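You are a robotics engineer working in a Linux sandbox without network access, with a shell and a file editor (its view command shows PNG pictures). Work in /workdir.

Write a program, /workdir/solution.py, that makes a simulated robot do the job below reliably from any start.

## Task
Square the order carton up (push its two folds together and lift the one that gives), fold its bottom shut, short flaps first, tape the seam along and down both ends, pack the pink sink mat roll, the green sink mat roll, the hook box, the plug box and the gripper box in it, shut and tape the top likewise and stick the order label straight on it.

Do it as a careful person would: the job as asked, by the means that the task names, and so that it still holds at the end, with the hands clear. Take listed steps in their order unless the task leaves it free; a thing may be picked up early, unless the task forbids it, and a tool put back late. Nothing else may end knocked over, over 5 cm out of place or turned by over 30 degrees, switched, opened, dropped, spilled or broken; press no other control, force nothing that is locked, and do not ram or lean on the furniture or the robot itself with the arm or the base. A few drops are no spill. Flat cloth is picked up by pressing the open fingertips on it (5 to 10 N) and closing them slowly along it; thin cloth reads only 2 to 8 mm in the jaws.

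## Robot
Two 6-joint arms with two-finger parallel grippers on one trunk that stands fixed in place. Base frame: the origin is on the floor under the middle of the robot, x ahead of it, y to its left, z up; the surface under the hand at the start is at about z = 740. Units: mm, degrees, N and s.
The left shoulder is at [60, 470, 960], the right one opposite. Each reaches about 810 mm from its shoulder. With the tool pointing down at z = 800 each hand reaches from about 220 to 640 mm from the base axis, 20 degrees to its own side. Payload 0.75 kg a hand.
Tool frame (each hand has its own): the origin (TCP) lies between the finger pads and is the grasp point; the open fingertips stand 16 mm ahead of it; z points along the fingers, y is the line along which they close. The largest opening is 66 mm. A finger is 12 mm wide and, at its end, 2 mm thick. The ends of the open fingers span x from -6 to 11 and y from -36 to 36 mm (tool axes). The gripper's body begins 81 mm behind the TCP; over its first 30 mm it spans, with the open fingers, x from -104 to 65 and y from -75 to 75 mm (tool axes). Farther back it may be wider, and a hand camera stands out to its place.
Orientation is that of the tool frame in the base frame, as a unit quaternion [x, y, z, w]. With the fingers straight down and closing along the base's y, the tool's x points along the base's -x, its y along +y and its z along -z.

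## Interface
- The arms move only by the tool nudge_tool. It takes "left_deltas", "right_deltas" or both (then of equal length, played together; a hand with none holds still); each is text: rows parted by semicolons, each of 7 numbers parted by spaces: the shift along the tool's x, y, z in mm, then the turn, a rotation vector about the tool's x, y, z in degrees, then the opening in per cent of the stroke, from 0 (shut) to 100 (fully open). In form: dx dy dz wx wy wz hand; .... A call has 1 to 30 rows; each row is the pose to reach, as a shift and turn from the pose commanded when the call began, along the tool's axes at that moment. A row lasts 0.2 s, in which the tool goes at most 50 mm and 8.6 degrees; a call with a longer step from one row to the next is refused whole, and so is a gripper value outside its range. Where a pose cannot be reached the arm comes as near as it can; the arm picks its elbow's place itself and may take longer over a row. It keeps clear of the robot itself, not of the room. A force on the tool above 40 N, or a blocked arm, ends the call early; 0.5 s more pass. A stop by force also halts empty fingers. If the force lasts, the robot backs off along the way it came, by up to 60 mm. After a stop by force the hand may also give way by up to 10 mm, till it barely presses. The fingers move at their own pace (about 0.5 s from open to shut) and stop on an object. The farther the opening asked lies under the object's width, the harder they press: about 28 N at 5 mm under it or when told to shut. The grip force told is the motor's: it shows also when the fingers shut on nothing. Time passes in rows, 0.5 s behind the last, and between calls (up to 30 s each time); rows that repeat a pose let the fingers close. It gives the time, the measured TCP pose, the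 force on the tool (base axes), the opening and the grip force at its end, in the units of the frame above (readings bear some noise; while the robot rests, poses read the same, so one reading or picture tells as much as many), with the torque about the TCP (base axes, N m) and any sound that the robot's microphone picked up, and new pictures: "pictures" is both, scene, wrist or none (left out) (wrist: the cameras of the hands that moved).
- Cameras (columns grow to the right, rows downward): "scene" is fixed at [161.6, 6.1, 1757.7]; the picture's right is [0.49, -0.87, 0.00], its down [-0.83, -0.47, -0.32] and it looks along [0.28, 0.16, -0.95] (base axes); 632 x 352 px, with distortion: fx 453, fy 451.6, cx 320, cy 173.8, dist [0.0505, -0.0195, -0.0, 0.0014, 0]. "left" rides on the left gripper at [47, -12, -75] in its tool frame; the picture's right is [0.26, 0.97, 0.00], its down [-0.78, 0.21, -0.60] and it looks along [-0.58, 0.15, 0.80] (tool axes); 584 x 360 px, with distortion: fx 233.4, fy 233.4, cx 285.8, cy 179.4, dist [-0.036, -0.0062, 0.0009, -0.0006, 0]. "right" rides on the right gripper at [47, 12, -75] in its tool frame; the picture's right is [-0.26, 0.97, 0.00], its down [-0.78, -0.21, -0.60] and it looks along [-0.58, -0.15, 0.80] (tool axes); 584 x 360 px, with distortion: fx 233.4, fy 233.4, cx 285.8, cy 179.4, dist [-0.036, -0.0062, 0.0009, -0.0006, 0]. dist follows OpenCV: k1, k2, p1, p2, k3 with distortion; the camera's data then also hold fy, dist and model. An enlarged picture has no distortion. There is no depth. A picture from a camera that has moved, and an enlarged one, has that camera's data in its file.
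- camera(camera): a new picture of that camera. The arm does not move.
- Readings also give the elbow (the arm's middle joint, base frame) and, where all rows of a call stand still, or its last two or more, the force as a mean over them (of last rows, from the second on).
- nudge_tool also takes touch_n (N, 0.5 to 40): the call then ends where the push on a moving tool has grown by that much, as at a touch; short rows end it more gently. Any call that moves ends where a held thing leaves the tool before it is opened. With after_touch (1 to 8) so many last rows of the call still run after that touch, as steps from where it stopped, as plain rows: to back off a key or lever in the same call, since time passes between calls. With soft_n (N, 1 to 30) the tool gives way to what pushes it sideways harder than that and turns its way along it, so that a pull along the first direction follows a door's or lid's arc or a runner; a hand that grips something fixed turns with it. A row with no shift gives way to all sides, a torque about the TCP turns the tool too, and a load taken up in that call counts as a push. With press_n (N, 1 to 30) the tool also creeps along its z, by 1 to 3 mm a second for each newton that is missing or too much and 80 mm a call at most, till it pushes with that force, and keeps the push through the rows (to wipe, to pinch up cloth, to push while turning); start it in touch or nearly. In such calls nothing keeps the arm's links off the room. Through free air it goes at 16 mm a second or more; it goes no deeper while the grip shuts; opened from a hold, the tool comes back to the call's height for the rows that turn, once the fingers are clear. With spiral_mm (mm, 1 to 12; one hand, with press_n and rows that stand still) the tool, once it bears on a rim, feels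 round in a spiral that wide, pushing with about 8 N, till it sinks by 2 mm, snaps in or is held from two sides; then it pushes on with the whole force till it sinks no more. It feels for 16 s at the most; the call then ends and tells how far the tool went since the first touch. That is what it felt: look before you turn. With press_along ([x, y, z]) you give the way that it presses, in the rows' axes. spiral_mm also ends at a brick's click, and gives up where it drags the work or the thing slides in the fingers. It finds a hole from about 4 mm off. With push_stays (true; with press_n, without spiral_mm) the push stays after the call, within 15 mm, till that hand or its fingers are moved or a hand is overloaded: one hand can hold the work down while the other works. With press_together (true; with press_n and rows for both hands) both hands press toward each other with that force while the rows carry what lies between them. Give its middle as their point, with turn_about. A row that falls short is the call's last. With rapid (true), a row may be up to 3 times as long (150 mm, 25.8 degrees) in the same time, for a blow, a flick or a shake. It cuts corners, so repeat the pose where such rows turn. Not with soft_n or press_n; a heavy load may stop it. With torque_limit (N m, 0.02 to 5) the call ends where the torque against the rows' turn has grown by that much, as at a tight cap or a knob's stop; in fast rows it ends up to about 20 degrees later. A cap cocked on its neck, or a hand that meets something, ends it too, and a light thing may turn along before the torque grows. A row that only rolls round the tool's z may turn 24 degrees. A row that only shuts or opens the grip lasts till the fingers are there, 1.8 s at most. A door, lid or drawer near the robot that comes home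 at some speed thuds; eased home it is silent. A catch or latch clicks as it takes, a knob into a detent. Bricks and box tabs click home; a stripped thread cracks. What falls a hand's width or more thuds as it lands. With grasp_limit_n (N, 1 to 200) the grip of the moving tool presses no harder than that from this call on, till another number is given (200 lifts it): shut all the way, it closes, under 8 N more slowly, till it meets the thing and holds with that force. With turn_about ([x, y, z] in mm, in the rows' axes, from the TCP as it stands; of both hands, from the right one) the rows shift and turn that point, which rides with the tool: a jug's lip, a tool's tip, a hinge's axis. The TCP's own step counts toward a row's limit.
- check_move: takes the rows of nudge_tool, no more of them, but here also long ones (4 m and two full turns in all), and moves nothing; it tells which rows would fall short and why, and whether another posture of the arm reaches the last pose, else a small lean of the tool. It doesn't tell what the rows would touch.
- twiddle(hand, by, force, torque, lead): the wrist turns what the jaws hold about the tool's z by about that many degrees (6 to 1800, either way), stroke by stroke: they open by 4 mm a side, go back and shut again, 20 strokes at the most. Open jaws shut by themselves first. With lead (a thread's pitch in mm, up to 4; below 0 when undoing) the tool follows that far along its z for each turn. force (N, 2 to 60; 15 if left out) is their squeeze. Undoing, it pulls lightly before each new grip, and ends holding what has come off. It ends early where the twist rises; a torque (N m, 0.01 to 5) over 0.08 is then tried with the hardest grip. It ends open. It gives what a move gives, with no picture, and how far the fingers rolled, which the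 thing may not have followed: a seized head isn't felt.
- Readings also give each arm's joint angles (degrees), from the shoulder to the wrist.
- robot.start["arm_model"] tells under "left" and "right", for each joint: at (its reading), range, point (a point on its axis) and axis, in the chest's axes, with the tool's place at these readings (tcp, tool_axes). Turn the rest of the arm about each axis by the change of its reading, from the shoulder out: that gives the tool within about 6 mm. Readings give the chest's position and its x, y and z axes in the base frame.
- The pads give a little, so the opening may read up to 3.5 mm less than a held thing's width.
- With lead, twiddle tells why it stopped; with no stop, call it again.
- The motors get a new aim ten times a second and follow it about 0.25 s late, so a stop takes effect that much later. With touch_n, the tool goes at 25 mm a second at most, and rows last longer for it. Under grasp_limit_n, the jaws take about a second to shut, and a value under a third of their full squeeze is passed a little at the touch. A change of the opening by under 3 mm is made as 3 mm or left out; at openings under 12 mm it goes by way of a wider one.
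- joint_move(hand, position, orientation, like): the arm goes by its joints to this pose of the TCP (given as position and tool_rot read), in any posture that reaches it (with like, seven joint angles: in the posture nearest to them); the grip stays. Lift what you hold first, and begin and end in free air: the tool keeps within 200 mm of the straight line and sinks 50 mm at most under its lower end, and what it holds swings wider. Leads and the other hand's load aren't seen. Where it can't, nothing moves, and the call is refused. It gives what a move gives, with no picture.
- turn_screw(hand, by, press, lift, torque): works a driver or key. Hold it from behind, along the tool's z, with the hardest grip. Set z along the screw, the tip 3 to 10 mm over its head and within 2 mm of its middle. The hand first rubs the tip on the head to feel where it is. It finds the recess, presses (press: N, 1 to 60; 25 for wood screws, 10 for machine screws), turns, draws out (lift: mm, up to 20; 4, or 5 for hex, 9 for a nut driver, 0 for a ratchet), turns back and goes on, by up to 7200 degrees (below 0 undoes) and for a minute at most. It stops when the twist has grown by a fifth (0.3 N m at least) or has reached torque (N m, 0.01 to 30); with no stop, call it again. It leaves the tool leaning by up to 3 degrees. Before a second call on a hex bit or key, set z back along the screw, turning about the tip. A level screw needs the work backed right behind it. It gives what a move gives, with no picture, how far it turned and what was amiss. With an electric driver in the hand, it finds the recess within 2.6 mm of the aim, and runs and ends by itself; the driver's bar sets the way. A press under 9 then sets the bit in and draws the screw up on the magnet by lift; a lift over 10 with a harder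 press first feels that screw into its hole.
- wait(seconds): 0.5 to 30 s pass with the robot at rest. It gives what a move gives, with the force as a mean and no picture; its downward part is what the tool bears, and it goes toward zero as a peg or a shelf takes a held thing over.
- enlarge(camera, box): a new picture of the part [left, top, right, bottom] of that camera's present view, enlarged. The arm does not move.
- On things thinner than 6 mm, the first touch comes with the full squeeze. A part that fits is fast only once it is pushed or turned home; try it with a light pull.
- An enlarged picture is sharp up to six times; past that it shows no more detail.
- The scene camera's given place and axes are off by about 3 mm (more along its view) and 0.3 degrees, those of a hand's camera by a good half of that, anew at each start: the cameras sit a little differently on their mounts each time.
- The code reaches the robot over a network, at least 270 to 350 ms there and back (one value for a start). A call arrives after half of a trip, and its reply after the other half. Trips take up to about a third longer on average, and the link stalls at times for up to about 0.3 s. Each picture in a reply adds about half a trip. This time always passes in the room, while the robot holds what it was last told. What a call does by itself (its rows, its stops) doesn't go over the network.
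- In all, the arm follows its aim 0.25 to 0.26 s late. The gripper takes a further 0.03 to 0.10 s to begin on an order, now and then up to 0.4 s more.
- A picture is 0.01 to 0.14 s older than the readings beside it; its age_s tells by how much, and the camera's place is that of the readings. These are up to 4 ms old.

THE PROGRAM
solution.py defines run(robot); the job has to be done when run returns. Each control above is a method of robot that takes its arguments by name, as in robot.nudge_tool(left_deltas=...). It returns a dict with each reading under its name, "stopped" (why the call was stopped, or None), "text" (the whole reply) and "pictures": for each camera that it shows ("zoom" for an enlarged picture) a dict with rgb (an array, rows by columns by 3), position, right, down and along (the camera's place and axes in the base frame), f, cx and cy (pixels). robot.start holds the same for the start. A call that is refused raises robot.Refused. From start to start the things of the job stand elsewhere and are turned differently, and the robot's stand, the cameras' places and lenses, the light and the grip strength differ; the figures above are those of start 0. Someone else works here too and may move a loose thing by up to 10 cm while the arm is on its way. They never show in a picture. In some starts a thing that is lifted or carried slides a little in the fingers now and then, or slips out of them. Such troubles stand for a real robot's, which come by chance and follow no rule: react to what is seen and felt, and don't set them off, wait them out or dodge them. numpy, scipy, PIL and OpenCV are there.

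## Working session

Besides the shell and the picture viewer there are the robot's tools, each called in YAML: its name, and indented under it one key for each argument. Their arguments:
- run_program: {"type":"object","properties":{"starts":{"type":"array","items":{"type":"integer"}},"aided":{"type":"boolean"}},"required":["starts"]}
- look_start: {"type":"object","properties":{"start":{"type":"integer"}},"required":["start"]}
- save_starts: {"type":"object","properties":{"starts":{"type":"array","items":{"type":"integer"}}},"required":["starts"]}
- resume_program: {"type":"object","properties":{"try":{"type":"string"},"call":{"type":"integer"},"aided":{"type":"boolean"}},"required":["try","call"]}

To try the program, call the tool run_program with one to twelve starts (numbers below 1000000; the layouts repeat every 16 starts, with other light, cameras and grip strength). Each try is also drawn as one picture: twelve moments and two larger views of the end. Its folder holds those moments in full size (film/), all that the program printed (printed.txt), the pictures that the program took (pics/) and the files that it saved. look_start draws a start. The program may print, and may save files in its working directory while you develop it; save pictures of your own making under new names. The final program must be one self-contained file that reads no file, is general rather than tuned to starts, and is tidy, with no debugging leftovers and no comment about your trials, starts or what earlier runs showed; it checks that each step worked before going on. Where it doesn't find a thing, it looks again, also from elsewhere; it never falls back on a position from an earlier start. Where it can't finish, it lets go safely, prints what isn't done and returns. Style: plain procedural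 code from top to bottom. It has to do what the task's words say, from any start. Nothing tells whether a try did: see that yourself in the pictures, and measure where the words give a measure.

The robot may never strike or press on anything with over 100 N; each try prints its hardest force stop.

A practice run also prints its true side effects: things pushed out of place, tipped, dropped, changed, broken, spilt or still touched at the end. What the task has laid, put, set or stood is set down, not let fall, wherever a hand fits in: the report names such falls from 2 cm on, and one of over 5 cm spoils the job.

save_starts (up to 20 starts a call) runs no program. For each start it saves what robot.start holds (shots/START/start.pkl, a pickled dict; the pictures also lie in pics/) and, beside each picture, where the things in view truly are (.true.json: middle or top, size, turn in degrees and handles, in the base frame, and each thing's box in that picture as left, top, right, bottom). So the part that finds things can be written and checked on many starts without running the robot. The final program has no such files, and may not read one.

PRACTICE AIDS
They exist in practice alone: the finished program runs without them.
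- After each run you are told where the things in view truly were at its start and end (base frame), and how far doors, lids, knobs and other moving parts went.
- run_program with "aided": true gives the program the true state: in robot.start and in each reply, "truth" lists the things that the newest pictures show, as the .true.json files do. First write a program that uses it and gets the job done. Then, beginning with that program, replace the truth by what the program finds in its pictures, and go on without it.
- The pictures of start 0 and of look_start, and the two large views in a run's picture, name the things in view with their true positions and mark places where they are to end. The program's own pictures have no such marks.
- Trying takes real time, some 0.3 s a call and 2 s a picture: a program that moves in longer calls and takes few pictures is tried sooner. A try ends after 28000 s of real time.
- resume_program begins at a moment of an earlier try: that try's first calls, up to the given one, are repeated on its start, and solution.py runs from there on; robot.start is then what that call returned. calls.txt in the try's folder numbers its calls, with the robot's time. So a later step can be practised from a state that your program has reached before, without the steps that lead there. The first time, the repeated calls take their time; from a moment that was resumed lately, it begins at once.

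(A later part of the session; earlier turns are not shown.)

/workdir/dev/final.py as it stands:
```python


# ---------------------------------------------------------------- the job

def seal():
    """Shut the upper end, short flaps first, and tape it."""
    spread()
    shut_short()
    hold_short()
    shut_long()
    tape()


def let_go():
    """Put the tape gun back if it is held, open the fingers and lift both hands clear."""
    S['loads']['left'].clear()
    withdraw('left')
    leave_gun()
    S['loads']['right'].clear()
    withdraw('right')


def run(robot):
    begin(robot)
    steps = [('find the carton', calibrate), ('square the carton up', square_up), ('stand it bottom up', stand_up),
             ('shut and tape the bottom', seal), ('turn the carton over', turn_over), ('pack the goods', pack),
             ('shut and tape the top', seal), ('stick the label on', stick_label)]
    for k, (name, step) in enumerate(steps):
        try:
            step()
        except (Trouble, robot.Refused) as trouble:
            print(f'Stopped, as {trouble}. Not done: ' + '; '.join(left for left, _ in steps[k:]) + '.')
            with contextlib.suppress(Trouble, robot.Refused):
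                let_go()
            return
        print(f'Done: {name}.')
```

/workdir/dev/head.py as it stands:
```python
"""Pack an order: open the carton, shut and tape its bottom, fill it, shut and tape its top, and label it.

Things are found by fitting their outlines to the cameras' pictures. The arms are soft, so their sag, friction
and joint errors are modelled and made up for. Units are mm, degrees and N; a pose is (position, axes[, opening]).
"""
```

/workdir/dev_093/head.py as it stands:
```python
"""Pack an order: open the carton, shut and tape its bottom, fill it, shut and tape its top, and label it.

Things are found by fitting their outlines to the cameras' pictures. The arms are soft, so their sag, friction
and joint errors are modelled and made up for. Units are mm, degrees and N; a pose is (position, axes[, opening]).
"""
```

```bash
cd /workdir; python3 mk.py >/dev/null; for k in 1 3 4 6 9; do echo "== $k"; grep -E "SLID|SITS|LOST|rests|drift|TROUBLE|ALL DONE|STOP|note grasp|MISS" $(find runs/095_start$k -name log.txt) | sed -E 's/ handle\[.*//; s/ nogun//; s/.true.,//; s/^note //; s/\(\(.*\)\)//' | cut -c1-100 | tr '\n' ';'; echo; done
```

```text
== 1
SLID 30 23 ;grasp [-14.7,-2.3,-0.5,12.2,4.1] [144,174];SITS True True;grasp [-9.8,-2.4,-1.8,11.2,2.8] [111,133];drift [-6.4,-11.6,1.3];SLID 70 26 ;grasp [-23.8,-1.9,-1.1,10.1,3.7] [185,189];SITS True True;grasp [-27.4,-1.3,0.8,13.2,1.2] [140,146];drift [0.5,-5.4,0.9];SLID 50 0 ;LOST;rests flat ;ALL DONE;
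== 3
SLID 30 23 ;grasp [-15.8,-0.8,-0.6,12.3,2.8] [134,159];SITS True True;grasp [-11.4,-0.9,-2.5,10.7,2.4] [128,145];drift [-3.4,-6.5,1.6];SLID 70 25 ;grasp [-18.2,2.2,-2.5,10.7,2.0] [102,119];SITS True True;grasp [-16.7,1.0,-4.0,10.2,1.3] [101,118];drift [-2.4,-3.2,1.5];SLID 50 26 ;grasp [-19.8,1.3,-2.9,11.6,1.4] [107,126];SITS True True;grasp [-20.5,0.3,-3.2,11.7,0.8] [156,183];drift [-0.6,0.7,2.1];ALL DONE;
== 4
SLID 30 24 ;grasp [-8.7,-1.5,0.2,9.7,6.2] [92,107];SITS True True;grasp [-9.3,-1.5,0.9,12.2,4.5] [104,116];drift [-4.6,-14.4,2.4];SLID 70 26 ;grasp [-17.4,0.4,-3.3,10.8,1.6] [110,134];SITS True True;grasp [-20.1,-0.3,-2.4,11.5,1.4] [125,136];drift [-3.1,-4.3,3.4];SLID 50 26 ;grasp [-21.3,0.2,0.7,12.0,4.0] [101,121];SITS True True;grasp [-20.7,0.1,0.3,11.8,3.5] [115,123];drift [-3.0,-12.5,2.3];ALL DONE;
== 6
SLID 30 23 ;grasp [-8.8,-0.2,-4.2,7.3,2.4] [95,129];SITS True True;grasp [-11.4,-2.0,-3.7,8.8,2.0] [106,127];drift [-4.4,-4.7,2.0];SLID 70 24 ;grasp [-4.9,0.5,-3.4,11.8,2.3] [124,153];SITS True True;grasp [-21.5,-1.2,-3.0,11.5,1.8] [134,151];drift [-2.5,-1.6,1.4];SLID 50 24 ;grasp [5.1,-0.1,-4.5,8.8,1.9] [74,106];SITS True True;grasp [6.7,-0.6,-4.2,10.0,1.1] [86,111];drift [-29.1,-3.0,1.2];drift [1.0,0.0,0.4];ALL DONE;
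== 9
SLID 30 23 ;grasp [-18.9,-1.0,0.2,13.2,3.1] [134,162];SITS True True;grasp [-12.5,-1.7,-0.7,13.8,2.2] [115,135];drift [0.6,-9.3,1.3];SLID 70 26 ;grasp [-20.6,-1.3,-2.3,12.2,3.0] [136,176];SITS True True;grasp [-23.6,-0.7,0.5,15.9,1.1] [130,143];drift [3.2,1.7,2.0];SLID 50 26 ;grasp [-10.9,-0.6,-5.8,10.7,2.2] [77,131];SITS True True;grasp [-14.9,-1.1,-3.9,13.7,1.7] [106,132];drift [-2.1,-6.5,1.1];ALL DONE;
```

```bash
cd /workdir && grep -n "grasp known" -r dev/*.py && python3 mk.py && wc -l solution.py && python3 -c "import ast;ast.parse(open('solution.py').read())"
```

```text
dev/e48.py:12:        see_grasp(); print('SITS',sits_well(),S['grasp known']); put_gun_back()
dev/tape.py:56:    S['grasp known'] = share(found) > 0.45 and width('right') < 28
dev/tape.py:57:    if S['grasp known']:
dev/tape.py:205:    return S['grasp known'] and along > -32 and abs(out) < 13 and abs(swivel - 6) < 13
undefined set()
unused top ['run'] []
1930 lines; 0 long
1930 solution.py
```

```bash
cd /workdir && cat dev/tape.py
```

```text
# ---------------------------------------------------------------- taping

# The gun's axes: from the handle to the roller, from the roller to the blade, and up as it lies.
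HELD = turn(Y, -10) @ np.diag([-1.0, 1, -1])
GUN_GRIP, GUN_MASS = A(-195, 33, -11), A(-120, 45, 0)
ROLLER = -HELD @ GUN_GRIP


def gun_in_hand(seat):
    """The gun's roller and axes in the tool frame; `seat` is how far it has slid, swivelled and pried the jaws."""
    turned = turn(Z, seat[4]) @ turn(Y, seat[3])
    return seat[:3] + turned @ ROLLER, turned @ HELD


def gun_pose(roller, axes, *opening):
    R = axes @ (turn(Y, S['seat'][3]) @ HELD).T
    return (A(roller) - R @ gun_in_hand(S['seat'])[0], R, *opening)


def roller():
    p, R = pose('right')
    return p + R @ gun_in_hand(S['seat'])[0]


def gun_parts(centre, axes):
    """The rounded handle as two blocks, and the tape on its roll, on its way to the roller and on the roller."""
    return ([solid(centre + axes @ GUN_HANDLE, axes, 126, *size) for size in ((22, 24), (16, 30))]
            + drum(centre + axes @ (GUN_HUB * A(1, 1, 0)), axes, 108, 48)
            + [solid(centre + axes @ A(-34, 39, 0), axes @ turn(Z, -62), 100, 1, 48)] + drum(centre, axes, 25, 48))


def gun_solids(seat, p, R):
    offset, held = gun_in_hand(seat)
    return gun_parts(p + R @ offset, R @ held)


def gun_tint(rgb):
    return tinted(29, 11, 0.58)(rgb) | THINGS['tape gun'][0](rgb)


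def holds_gun():
    return 17 < width('right') < 50


def see_grasp():
    """Measure with the hand's own camera how the gun sits in the fingers; it shifts there a little at every push."""
    require(holds_gun(), 'the tape gun slipped from the fingers')
    p, R = pose('right')
    cams = [{**view('right'), 'hiding': []}]
    fits = [fit(lambda x: (gun_solids(x, p, R)[:2], cams), S['grasp'] + A(0, 0, out, swivel, 0), (12, 2, 15, 10, 6),
                tinted(3, 13, 0.3, bright=0.06), spans=(40, 25, 15, 8, 4)[first:], spacing=2)
            for out, swivel, first in ((0, 0, 3), (0, 0, 0), (30, 0, 0), (0, -20, 0), (0, 20, 0))]
    grasp, found = max(fits, key=lambda f: share(f[1]) - norm(f[0] - S['grasp']) / 300)
    S['grasp known'] = share(found) > 0.45 and width('right') < 28
    if S['grasp known']:
        S['grasp'] = grasp
    S['seat'] = S['grasp'] + S['gun offset']
    T('note', 'grasp', f1(grasp), i0(found[0]), GUN(cams))


def follow_carton(cams):
    """Take up the shut carton's new place, if these pictures clearly show it elsewhere."""
    known, rest = S['carton'][:3], S['carton'][3:]
    fits = [fit(lambda x: (standing(*x, *rest), cams), known + A(dx, 0, 0), (12, 8, 3), CARDBOARD,
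                spans=(40, 25, 15, 8, 4), spacing=8) for dx in (0, -40)]
    seen, found = max(fits, key=lambda f: share(f[1]))
    if share(found) > 0.5 and norm(seen - known) > 7:
        T('note', 'carton slid', f1(seen - known), i0(found))
        S['carton'], S['panels'] = np.r_[seen, rest], standing(*seen, *rest)


def see_gun():
    """Measure the grasp and, with the other cameras, how far the gun is off it and whether the carton has slid."""
    see_grasp()
    p, R = pose('right')
    shots = view('scene', (roller() + p) / 2, 150), view('left')
    if norm(roller() - on_seam(100, 0, 0)) < 100:
        follow_carton([{**cam, 'hiding': cam['hiding'] + gun_solids(S['seat'], p, R)} for cam in shots])
    cams = [{**cam, 'hiding': cam['hiding'] + S['panels']} for cam in shots]
    offset, found = fit(lambda x: (gun_solids(S['grasp'] + x, p, R), cams), S['gun offset'], (3, 2, 3, 1, 2),
                        gun_tint, spans=(25, 15, 8, 4), spacing=5)
    T('note', 'offset', f1(offset), i0(found), GUN(cams))
    if share(found) > 0.25:
        S['gun offset'] = np.clip(offset, *np.outer((-1, 1), (10, 8, 10, 3, 4)))
    S['seat'] = S['grasp'] + S['gun offset']


def gun_rolled(place, angle, *opening):
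    """The gun rolled up from its place by this angle, with its nose on the table."""
    roller = A(*place[:2], 0) - turn(Z, place[2]) @ GUN_HUB - angle / 2 * X
    roller[2] = TABLE + 12 * sin(angle) + 29 * cos(angle)
    yaw = np.interp(angle, (10, 82), (wrap(place[2] - 60) + 60, -20))
    held = gun_pose(roller, turn(Z, yaw) @ turn(A(cos(25), sin(25), 0), angle), *opening)
    return up(held, max(0, TABLE + 17 - held[0][2]))


def gun_upright(lean, e=X):
    t = np.cross(Z, e)
    return turn(t, -lean) @ np.column_stack([-Z, e, -t])


GUN_AWAY = A(480, -260, 920), gun_upright(10)
GUN_ROLL = (8, 20, 35, 50, 66, 82)


def roll_gun(place, angles):
    """Roll the gun up or down about its nose, since it would swivel in the fingers if carried flat."""
    for angle in angles:
        weight = -4.5 * Z * min(1, 0.6 + angle / 150) * (angle > 0)
        S['loads']['right']['gun'] = weight, HELD @ (GUN_MASS - GUN_GRIP) * min(1, angle / 62)
        if holds_gun():
            go('right', gun_rolled(place, angle), step=10, deg=4, give=0)
            T('gun roll', angle, hands='right')


def release_gun():
    S['loads']['right'].clear()
    grip('right', 90)
    go('right', up(at('right'), 130), step=15, give=0)


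# The ways in which the gun can rest, by its roll about its length: how far its nose points up, how high its handle
# lies, how far to the handle's left the edge is over which it is tipped towards lying flat, and by what angle.
GUN_RESTS = {0: (0, 29, 0, 0), 90: (6, 20, 29, -40), -90: (20, 36, -29, 40), 180: (0, 28, -81, 80)}


def see_rest():
    """How the gun rests, and the place (x, y, yaw) of its handle's middle, from all views together."""
    def model(place, rest):
        pitch, high = GUN_RESTS[rest][:2]
        axes = turn(Z, place[2]) @ turn(Y, -pitch) @ turn(X, rest)
        centre = A(*place[:2], TABLE + high) - axes @ GUN_HANDLE
        parts, plate = gun_parts(centre, axes), solid(centre + axes @ A(-85, 35, -27.5), axes, 170, 70, 3)
        return parts[:8], [{**cam, 'hiding': cam['hiding'] + S['panels'] + parts[8:] + [plate]} for cam in cams]

    park('right')
    cams, guesses = list(views('right')), []
    if sum(search('tape gun', cam) is not None for cam in cams) > 1:
        T('note', 'rests', 'flat', LIES())
        return 0, None
    for guess in (guess for cam in cams for guess in candidates('gun handle', cam)[:2]):
        if all(norm(guess - other) > 15 for other in guesses):
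            guesses.append(guess)
    fits = [(rest, *fit(lambda x: model(x, rest), guess + A(0, 0, more), (15, 15, 15), gun_tint,
                        spans=(30, 15, 8, 4, 3), spacing=8))
            for guess in guesses for more in (0, 180) for rest in GUN_RESTS]
    T('note', 'rests', [(r, i0(x), round(float(share(f)), 2), int(f[:, 0].sum())) for r, x, f in sorted(fits, key=lambda f: -share(f[2]))[:1]], LIES())
    return max((f for f in fits if share(f[2]) > 0.5), key=lambda f: f[2][:, 0].sum(), default=(0, None))[:2]


def tip_gun(rest, place):
    """Take the handle from above and tip the gun over an edge; draw it home first if it points that way round."""
    def held(place, angle, flip):
        axes = turn(Z, place[2])
        pivot, rolled = A(*place[:2], TABLE) + edge * axes[:, 1], axes @ turn(X, angle)
        return pivot + rolled @ A(-10, -edge, high + 5), rolled @ frame(A(sin(5), 0, -cos(5)), flip * X)

    _, high, edge, angle = GUN_RESTS[rest]
    home = S['gun home']
    beside = turn(Z, home[2]) @ (GUN_HANDLE - GUN_HUB - (20 + 0.8 * edge) * Y)
    goal = A(*(home + beside)[:2], home[2]) if abs(wrap(home[2] - place[2])) < 60 else place
    ways = [[held(place, 0, flip)] + [held(goal, a, flip) for a in np.linspace(0, angle, 5)] for flip in (-1, 1)]
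    way = min(ways, key=lambda way: max(strain('right', *w) for w in way))
    require(max(shortfall('right', *w) for w in way) < 15, 'the tape gun has fallen out of reach')
    go('right', *swing('right', up((*way[0], 100), 90)), step=40, fix=1)
    go('right', up(way[0], 30), step=15, fix=1)
    go('right', way[0], step=10, give=0)
    grip('right', 0)
    T('handle', hands='right')
    if holds_gun():
        go('right', *way[1:], step=8, deg=3, give=0)
    grip('right', 90)
    go('right', back(at('right'), 60), up(back(at('right'), 60), 90), step=12, give=0)


def lay_gun_flat():
    """Turn the gun back onto its side plate if it has come down on an edge or on its hub."""
    for _ in range(4):
        rest, place = see_rest()
        if rest == 0:
            return
        tip_gun(rest, place)
    park('right')


def grasp_gun():
    """Close the fingers on the handle of the lying gun; gives the gun's place."""
    S['grasp'], S['gun offset'], S['seat'] = np.zeros((3, 5))
    for _ in range(3):
        place = hover('tape gun', 'right', lambda place, rise: up(gun_rolled(place, 0, 90), rise + 10))
        go('right', gun_rolled(place, 0), step=10, fix=1)
        grip('right', 0)
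        T('gun')
        if holds_gun():
            return place
        release_gun()
        park('right')
    raise Trouble('the tape gun was missed')


def sits_well():
    along, _, out, swivel, _ = S['grasp']
    return S['grasp known'] and along > -32 and abs(out) < 13 and abs(swivel - 6) < 13


def take_gun():
    """Lift the gun, anew if it slips or does not sit well, and bring it above the far wall."""
    for last in (False, False, False, True):
        place = grasp_gun()
        if S['gun drift'] is not None:
            S['gun home'], S['gun drift'] = place + S['gun drift'], None
        roll_gun(place, GUN_ROLL)
        if holds_gun():
            go('right', up(gun_rolled(place, GUN_ROLL[-1]), 70), gun_pose(*GUN_AWAY), step=20, deg=5)
        T('gun up')
        if not holds_gun():
            leave_gun()
            continue
        see_gun()
        if sits_well() or last:
            break
        put_gun_back()
    S['shift'] = np.zeros(3)
    see_grasp()
    go('right', gun_at(152, -160, 30, 16), gun_at(152, 0, 30, 16), step=20, fix=1)
    see_gun()


def put_gun_back():
    """Lay the gun down where it was taken from, and slide it there if it has ended elsewhere."""
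    home = S['gun home']
    go('right', gun_pose(*GUN_AWAY), up(gun_rolled(home, GUN_ROLL[-1]), 70), step=20, deg=5)
    if holds_gun():
        see_grasp()
        go('right', up(gun_rolled(home, GUN_ROLL[-1]), 20), step=20, deg=5, fix=1)
        roll_gun(home, (*GUN_ROLL[::-1], 0))
    T('gun down')
    for last in (False, False, True):
        release_gun()
        place = recognise('tape gun', view('right'), home)
        if place is None:
            lay_gun_flat()
            place = find('tape gun', 'right')
        S['gun drift'] = A(*(home - place)[:2], wrap(home[2] - place[2]))
        T('note', 'drift', f1(S['gun drift']))
        if norm(S['gun drift'] * A(1, 1, 1.5)) < 20 or last:
            break
        grasp_gun()
        go('right', gun_rolled(home, 0), step=8, deg=3, give=10, fix=1)
    park('right')


def leave_gun():
    """Put the gun back from wherever it is held; if it has slipped out, see that it lies flat."""
    if 'gun' not in S['loads']['right']:
        return
    bear('right')
    if holds_gun():
        go('right', up(at('right'), max(0, hinge_height() + 40 - roller()[2])), step=10, give=0)
        put_gun_back()
    else:
        release_gun()
        lay_gun_flat()


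def on_seam(x, y, z):
    """A point given from the middle of the shut carton's upper side."""
    C, e, t = place()
    return C + x * e + y * t + (z + 6) * Z


def gun_at(x, y, z, lean):
    """The pose with the roller at this point. At the wall the gun is set a little askew, against its swivelling."""
    for skew in range(5 if z < 0 else 0, -13, -1):
        p, R = gun_pose(on_seam(x, y, z), gun_upright(lean, turn(Z, skew) @ place()[1]))
        if arm('right', p, R)[0][1] < 63 and reach('right', p, R) < 565:
            break
    return p, R


def roll(x, y, z, lean, press=(0, 0, 0), step=6):
    """Take the roller to a point, pressing so that this force comes back; what it is off by shifts the next aim."""
    require(holds_gun(), 'the tape gun slipped from the fingers')
    bear('right', press, ROLLER)
    p, R = gun_at(x, y, z, lean)
    go('right', (p + S['shift'], R), step=step, deg=4, give=0)
    error = on_seam(x, y, z) - roller()
    S['shift'] = limited(S['shift'] + error, 20)
    if norm(press):
        facing = unit(press)
        S['shift'] += (np.clip(-error[2], -8, 8) * facing[2] - S['shift'] @ facing) * facing
    T('roll', x, z, round(norm(press)), i0(-error @ turn(Z, S['carton'][2])), i0(S['shift']), TWIST(), *RL(), hands='right')
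    return norm(error)


def rips():
    """How often tape was heard to come off the roll since last asked."""
    count = S['heard'].count('rip')
    S['heard'].clear()
    return count


def face_wall(y, z):
    """Bring the roller before the far wall at this height; take the gun anew if it no longer sits well."""
    for last in (False, True):
        if roller()[2] > on_seam(0, 0, 0)[2]:
            go('right', gun_at(154, 0, 0, 12), step=12)
        roll(147, y, z, 7, step=10)
        see_gun()
        if sits_well() or last:
            break
        go('right', gun_at(154, 0, 0, 12), gun_at(152, 0, 30, 16), gun_at(152, -160, 30, 16), step=15)
        put_gun_back()
        take_gun()


def tape_wall():
    """Push the roller against the far wall at three heights, deeper and deeper till tape is heard to come off.

    On the upright carton the lowest push stays above the end of the bottom's strip.
    """
    for z in (-44 if S['upright'] else -50, -28, -11):
        for depth, y in ((15, -3), (20, -7), (23, 2), (26, -3)):
            face_wall(y, z)
            for x in (145, 141):
                roll(x, y, z, 7)
            rips()
            roll(136 - depth, y, z, 7, 3.5 * place()[1], step=30)
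            roll(145, y, z, 7, step=10)
            see_grasp()
            if rips():
                break


def tape_seam(stops):
    """Roll along the seam from stop to stop; go over a stretch again where no tape came off."""
    for start, x in zip(stops, stops[1:]):
        for y in (0, 0, 7, -7):
            rips()
            if roll(x, y, 14, 2, press=6.5 * Z, step=8) < 22 and rips():
                break
            roll(x, y, 28, 2)
            roll(start, y, 26, 2)
            see_gun()
            roll(start, y, 22, 2)
            roll(start, y, 14, 2, press=6.5 * Z)
        else:
            raise Trouble('the tape does not take on the seam')


def press_down(flat, newtons):
    """Hold the carton down with the left hand's fingertips."""
    go('left', up(flat, 30), step=15, fix=1)
    go('left', up(flat, 4), step=10, give=0)
    bear('left', newtons * Z, 16 * Z)
    go('left', flat, step=10, give=0)


def tape_half():
    """Roll the tape up the far wall and along the seam past its middle, and tear it off."""
    _, e, _ = place()
    tape_wall()
    for x, z in ((143, 12), (128, 23)):
        roll(x, 0, z, 5)
    see_gun()
    for x, z in ((114, 23), (102, 21)):
        roll(x, 0, z, 2)
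    roll(101, 0, 14, 2, press=7 * Z)
    tape_seam((101, 72))
    bear('left')
    go('left', up(at('left'), 5), step=5, give=0)
    go('left', shifted(at('left'), A(-10, 10, 30, 0, 0, 0)), step=15)
    press_down(tip(on_seam(10, 64, 0), turn(e, -45) @ frame(-Z, -e), 0), 10)
    T('hold')
    tape_seam((72, 38, 5, -28))
    for x, y, z in ((-32, 0, 45), (-45, -15, 130)):
        roll(x, y, z, 8, step=10)
    bear('left')
    go('left', up(at('left'), 60), step=15, give=0)
    park('left')


def tape_shows(cam, spots):
    """At each (x, z) on the seam: how much redder it is there than to either side; glare counts too."""
    across = np.r_[-44:-31, -15:16, 32:45]
    colours = sample(cam['rgb'], project(cam, [[on_seam(x, y, z) for y in across] for x, z in spots]))
    board = np.median(np.hstack([colours[:, :13], colours[:, -13:]]), 1)
    more = (np.median(colours[:, 13:-13], 1) - board) / board[:, :1]
    return np.maximum(more[:, 0] - more[:, 1], more.min(1) / 2)


def taped(depth):
    """Whether tape shows on the seam's near half, and whether on its far half and this far down the far wall."""
    look([90] * 4)
    cam = view('scene', on_seam(0, 0, 0), 150)
    near, far = (tape_shows(cam, [(end * x, 0) for x in range(10, 111, 20)]) for end in (-1, 1))
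    stand = on_seam(207, -76, 33), turn(Z, S['carton'][2]) @ frame(A(0.46, 0.53, -0.71), A(0.87, -0.4, 0.27)), 100
    go('right', *swing('right', up(stand, 70)), stand, step=40, hold=1)
    cam = view('right')
    go('right', up(stand, 70))
    park('right')
    error, _ = fit(lambda x: (S['panels'], [moved(cam, x, cam['position'])]), np.zeros(6), (3, 3, 3, 1, 1, 1),
                   CARDBOARD, spans=(20, 10, 5, 3), spacing=6)
    cam = moved(cam, error, cam['position'])
    WALL(cam, on_seam(LENGTH / 2 + BOARD, 0, 0), place()[2])
    wall = tape_shows(cam, [(LENGTH / 2 + BOARD, z) for z in np.arange(-depth, -10, 0.7)])
    wall = np.convolve(wall, np.ones(3) / 3, 'valid')
    T('note', 'tape', i0(100 * near), i0(100 * far), i0(100 * wall[::6]), round(wall.min() / np.median(wall), 2))
    return near.min() > 0.04, far.min() > 0.04 and wall.min() > max(0.04, 0.6 * np.median(wall))


def turn_carton(goal):
    """Turn the shut carton to this yaw, stroke by stroke, with two opposite corners between the open fingers."""
    def home(yaw):
        return A(*spot()[:2], hinge_height() + 6) + (0 if S['upright'] else 24 * abs(sin(yaw))) * X - 10 * X

    def stroke(corner):
        """How far the left hand can take this corner round."""
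        bearing = wrap(yaw + np.degrees(np.arctan2(corner[1] * WIDTH, corner[0] * LENGTH)))
        return round(np.clip(goal - yaw, 28 - bearing, 145 - bearing)) * (28 <= bearing <= 160), bearing

    def cage(more, off=0, high=0):
        M, centre, out = turn(Z, yaw + more), home(yaw + more) + (start - home(yaw)) * (1 - more / by), {}
        for h, side in SIDE.items():
            outward, way = side * M @ unit(corner), unit(A(0.25, -0.35 * side, -0.9))
            point = centre + side * M @ (corner * A(LENGTH / 2 + BOARD, WIDTH / 2 + BOARD, 0)) + (off - 13) * outward
            out[h] = tip(point + 33 * way + high * Z, frame(way, outward), 100)
        return out

    def carry(*cages, **how):
        move(**{h: [c[h] for c in cages] for h in HANDS}, **how)

    slack = 3
    for tolerance in (4, 4, 4, 4, 6, 8, 10):
        start, yaw = on_seam(0, 0, 0), S['carton'][2]
        if abs(goal - yaw) < tolerance:
            S['carton'][2] = wrap(yaw, 180)
            return place()
        corner = max(A([1, 1, 0], [-1, 1, 0], [-1, -1, 0], [1, -1, 0]), key=lambda c: (abs(stroke(c)[0]), stroke(c)[1]))
        by = stroke(corner)[0]
        move(step=45, **{h: swing(h, w) for h, w in cage(0, 41, 72).items()})
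        carry(cage(0, 41), step=20, fix=1)
        carry(cage(0), step=8, give=0)
        T('caged', pic=True)
        angles = np.linspace(0, by + slack * np.sign(by), abs(by) // 8 + 2)[1:]
        carry(*map(cage, angles), cage(by), step=10, deg=4, give=0)
        T('spun', pic=True)
        carry(cage(by, 41), cage(by, 41, 72), step=15, give=0)
        park(*HANDS)
        S['carton'][:3] = *(home(yaw + by) + 10 * X)[:2], yaw + by
        look([90] * 4)
        slack = np.clip(slack + 0.7 * (yaw + by - S['carton'][2]) * np.sign(by), 0, 14)
    raise Trouble('the carton does not turn')


def tape():
    """Tape the seam and both ends in two overlapping strips; the left hand is holding the flaps down."""
    for depth in (52, 52, 52, 52, 34, 34, 34, 34):
        try:
            take_gun()
            tape_half()
        except Trouble:
            leave_gun()
            park('right')
            continue
        put_gun_back()
        near, far = taped(depth)
        if near and far:
            turn_carton(0)
            return
        _, e, _ = turn_carton(165 if far else -15)
        flat = tip(on_seam(15, 0, 0), frame(sin(30) * e - cos(30) * Z, -e), 100)
        go('left', *swing('left', up(flat, 60)), step=45)
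        press_down(flat, 15)
    raise Trouble('the tape does not cover the seam and both ends')
```

```bash
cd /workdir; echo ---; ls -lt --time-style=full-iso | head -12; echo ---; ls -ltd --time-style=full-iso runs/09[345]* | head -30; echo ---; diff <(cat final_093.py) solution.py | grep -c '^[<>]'
```

```text
---
total 252
-rw-r--r--   1 agent agent 82261 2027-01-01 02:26:58.488212444 +0000 solution.py
drwxr-xr-x 177 agent agent  4096 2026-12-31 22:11:35.189994563 +0000 runs
drwxr-xr-x   2 agent agent  4096 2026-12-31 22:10:23.657665851 +0000 __pycache__
drwxr-xr-x   2 agent agent  4096 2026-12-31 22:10:23.565991542 +0000 dev
drwxr-xr-x   2 agent agent  4096 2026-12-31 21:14:36.375724971 +0000 dev_093
drwxr-xr-x   2 agent agent  4096 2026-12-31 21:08:10.013834067 +0000 pics
-rw-r--r--   1 agent agent 78698 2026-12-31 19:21:15.039514529 +0000 final_093.py
-rw-r--r--   1 agent agent  2183 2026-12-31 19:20:03.142928945 +0000 mk.py
drwxr-xr-x   2 agent agent  4096 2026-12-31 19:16:41.992945691 +0000 dev_092
drwxr-xr-x   2 agent agent  4096 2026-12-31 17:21:56.877338856 +0000 dev_090
---
drwxr-xr-x 4 agent agent 4096 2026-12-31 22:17:05.014008474 +0000 runs/095_start6
drwxr-xr-x 4 agent agent 4096 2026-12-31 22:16:52.790007959 +0000 runs/095_start4
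drwxr-xr-x 4 agent agent 4096 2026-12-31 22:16:49.214007808 +0000 runs/095_start1
drwxr-xr-x 4 agent agent 4096 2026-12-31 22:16:42.210007513 +0000 runs/095_start3
drwxr-xr-x 4 agent agent 4096 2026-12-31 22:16:32.598007107 +0000 runs/095_start9
drwxr-xr-x 4 agent agent 4096 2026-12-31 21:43:48.497924265 +0000 runs/094_start6
drwxr-xr-x 4 agent agent 4096 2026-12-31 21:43:37.593923805 +0000 runs/094_start4
drwxr-xr-x 4 agent agent 4096 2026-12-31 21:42:10.897920148 +0000 runs/094_start1
drwxr-xr-x 4 agent agent 4096 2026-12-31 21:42:09.093920072 +0000 runs/094_start8
drwxr-xr-x 4 agent agent 4096 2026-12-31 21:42:01.061919733 +0000 runs/094_start9
drwxr-xr-x 4 agent agent 4096 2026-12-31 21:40:48.609916677 +0000 runs/094_start11
drwxr-xr-x 4 agent agent 4096 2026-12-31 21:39:17.605912839 +0000 runs/094_start7
drwxr-xr-x 4 agent agent 4096 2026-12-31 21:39:01.689912168 +0000 runs/094_start3
drwxr-xr-x 4 agent agent 4096 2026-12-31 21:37:49.129909107 +0000 runs/094_start5
drwxr-xr-x 4 agent agent 4096 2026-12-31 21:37:19.353907851 +0000 runs/094_start10
drwxr-xr-x 4 agent agent 4096 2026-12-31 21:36:42.693906305 +0000 runs/094_start0
drwxr-xr-x 4 agent agent 4096 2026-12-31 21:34:27.093900586 +0000 runs/094_start2
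drwxr-xr-x 4 agent agent 4096 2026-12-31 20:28:42.761734220 +0000 runs/093_start99
drwxr-xr-x 4 agent agent 4096 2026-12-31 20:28:31.637733751 +0000 runs/093_start103
drwxr-xr-x 4 agent agent 4096 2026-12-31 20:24:32.409723661 +0000 runs/093_start104
drwxr-xr-x 4 agent agent 4096 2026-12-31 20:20:37.625713758 +0000 runs/093_start106
drwxr-xr-x 4 agent agent 4096 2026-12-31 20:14:31.189698302 +0000 runs/093_start97
drwxr-xr-x 4 agent agent 4096 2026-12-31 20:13:10.097694882 +0000 runs/093_start102
drwxr-xr-x 4 agent agent 4096 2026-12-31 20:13:04.337694639 +0000 runs/093_start96
drwxr-xr-x 4 agent agent 4096 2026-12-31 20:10:30.057688132 +0000 runs/093_start98
drwxr-xr-x 4 agent agent 4096 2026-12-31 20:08:59.013684292 +0000 runs/093_start100
drwxr-xr-x 4 agent agent 4096 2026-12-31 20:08:10.345682239 +0000 runs/093_start105
drwxr-xr-x 4 agent agent 4096 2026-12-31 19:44:33.509622479 +0000 runs/093_start101
drwxr-xr-x 4 agent agent 4096 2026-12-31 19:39:44.725610299 +0000 runs/093_start107
---
149
```

```bash
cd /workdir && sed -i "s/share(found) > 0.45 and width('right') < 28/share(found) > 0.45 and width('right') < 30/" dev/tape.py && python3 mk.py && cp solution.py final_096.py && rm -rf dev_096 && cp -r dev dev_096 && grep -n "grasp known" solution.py
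```

```text
undefined set()
unused top ['run'] []
1930 lines; 0 long
1239:    S['grasp known'] = share(found) > 0.45 and width('right') < 30
1240:    if S['grasp known']:
1380:    return S['grasp known'] and along > -32 and abs(out) < 13 and abs(swivel - 6) < 13
```

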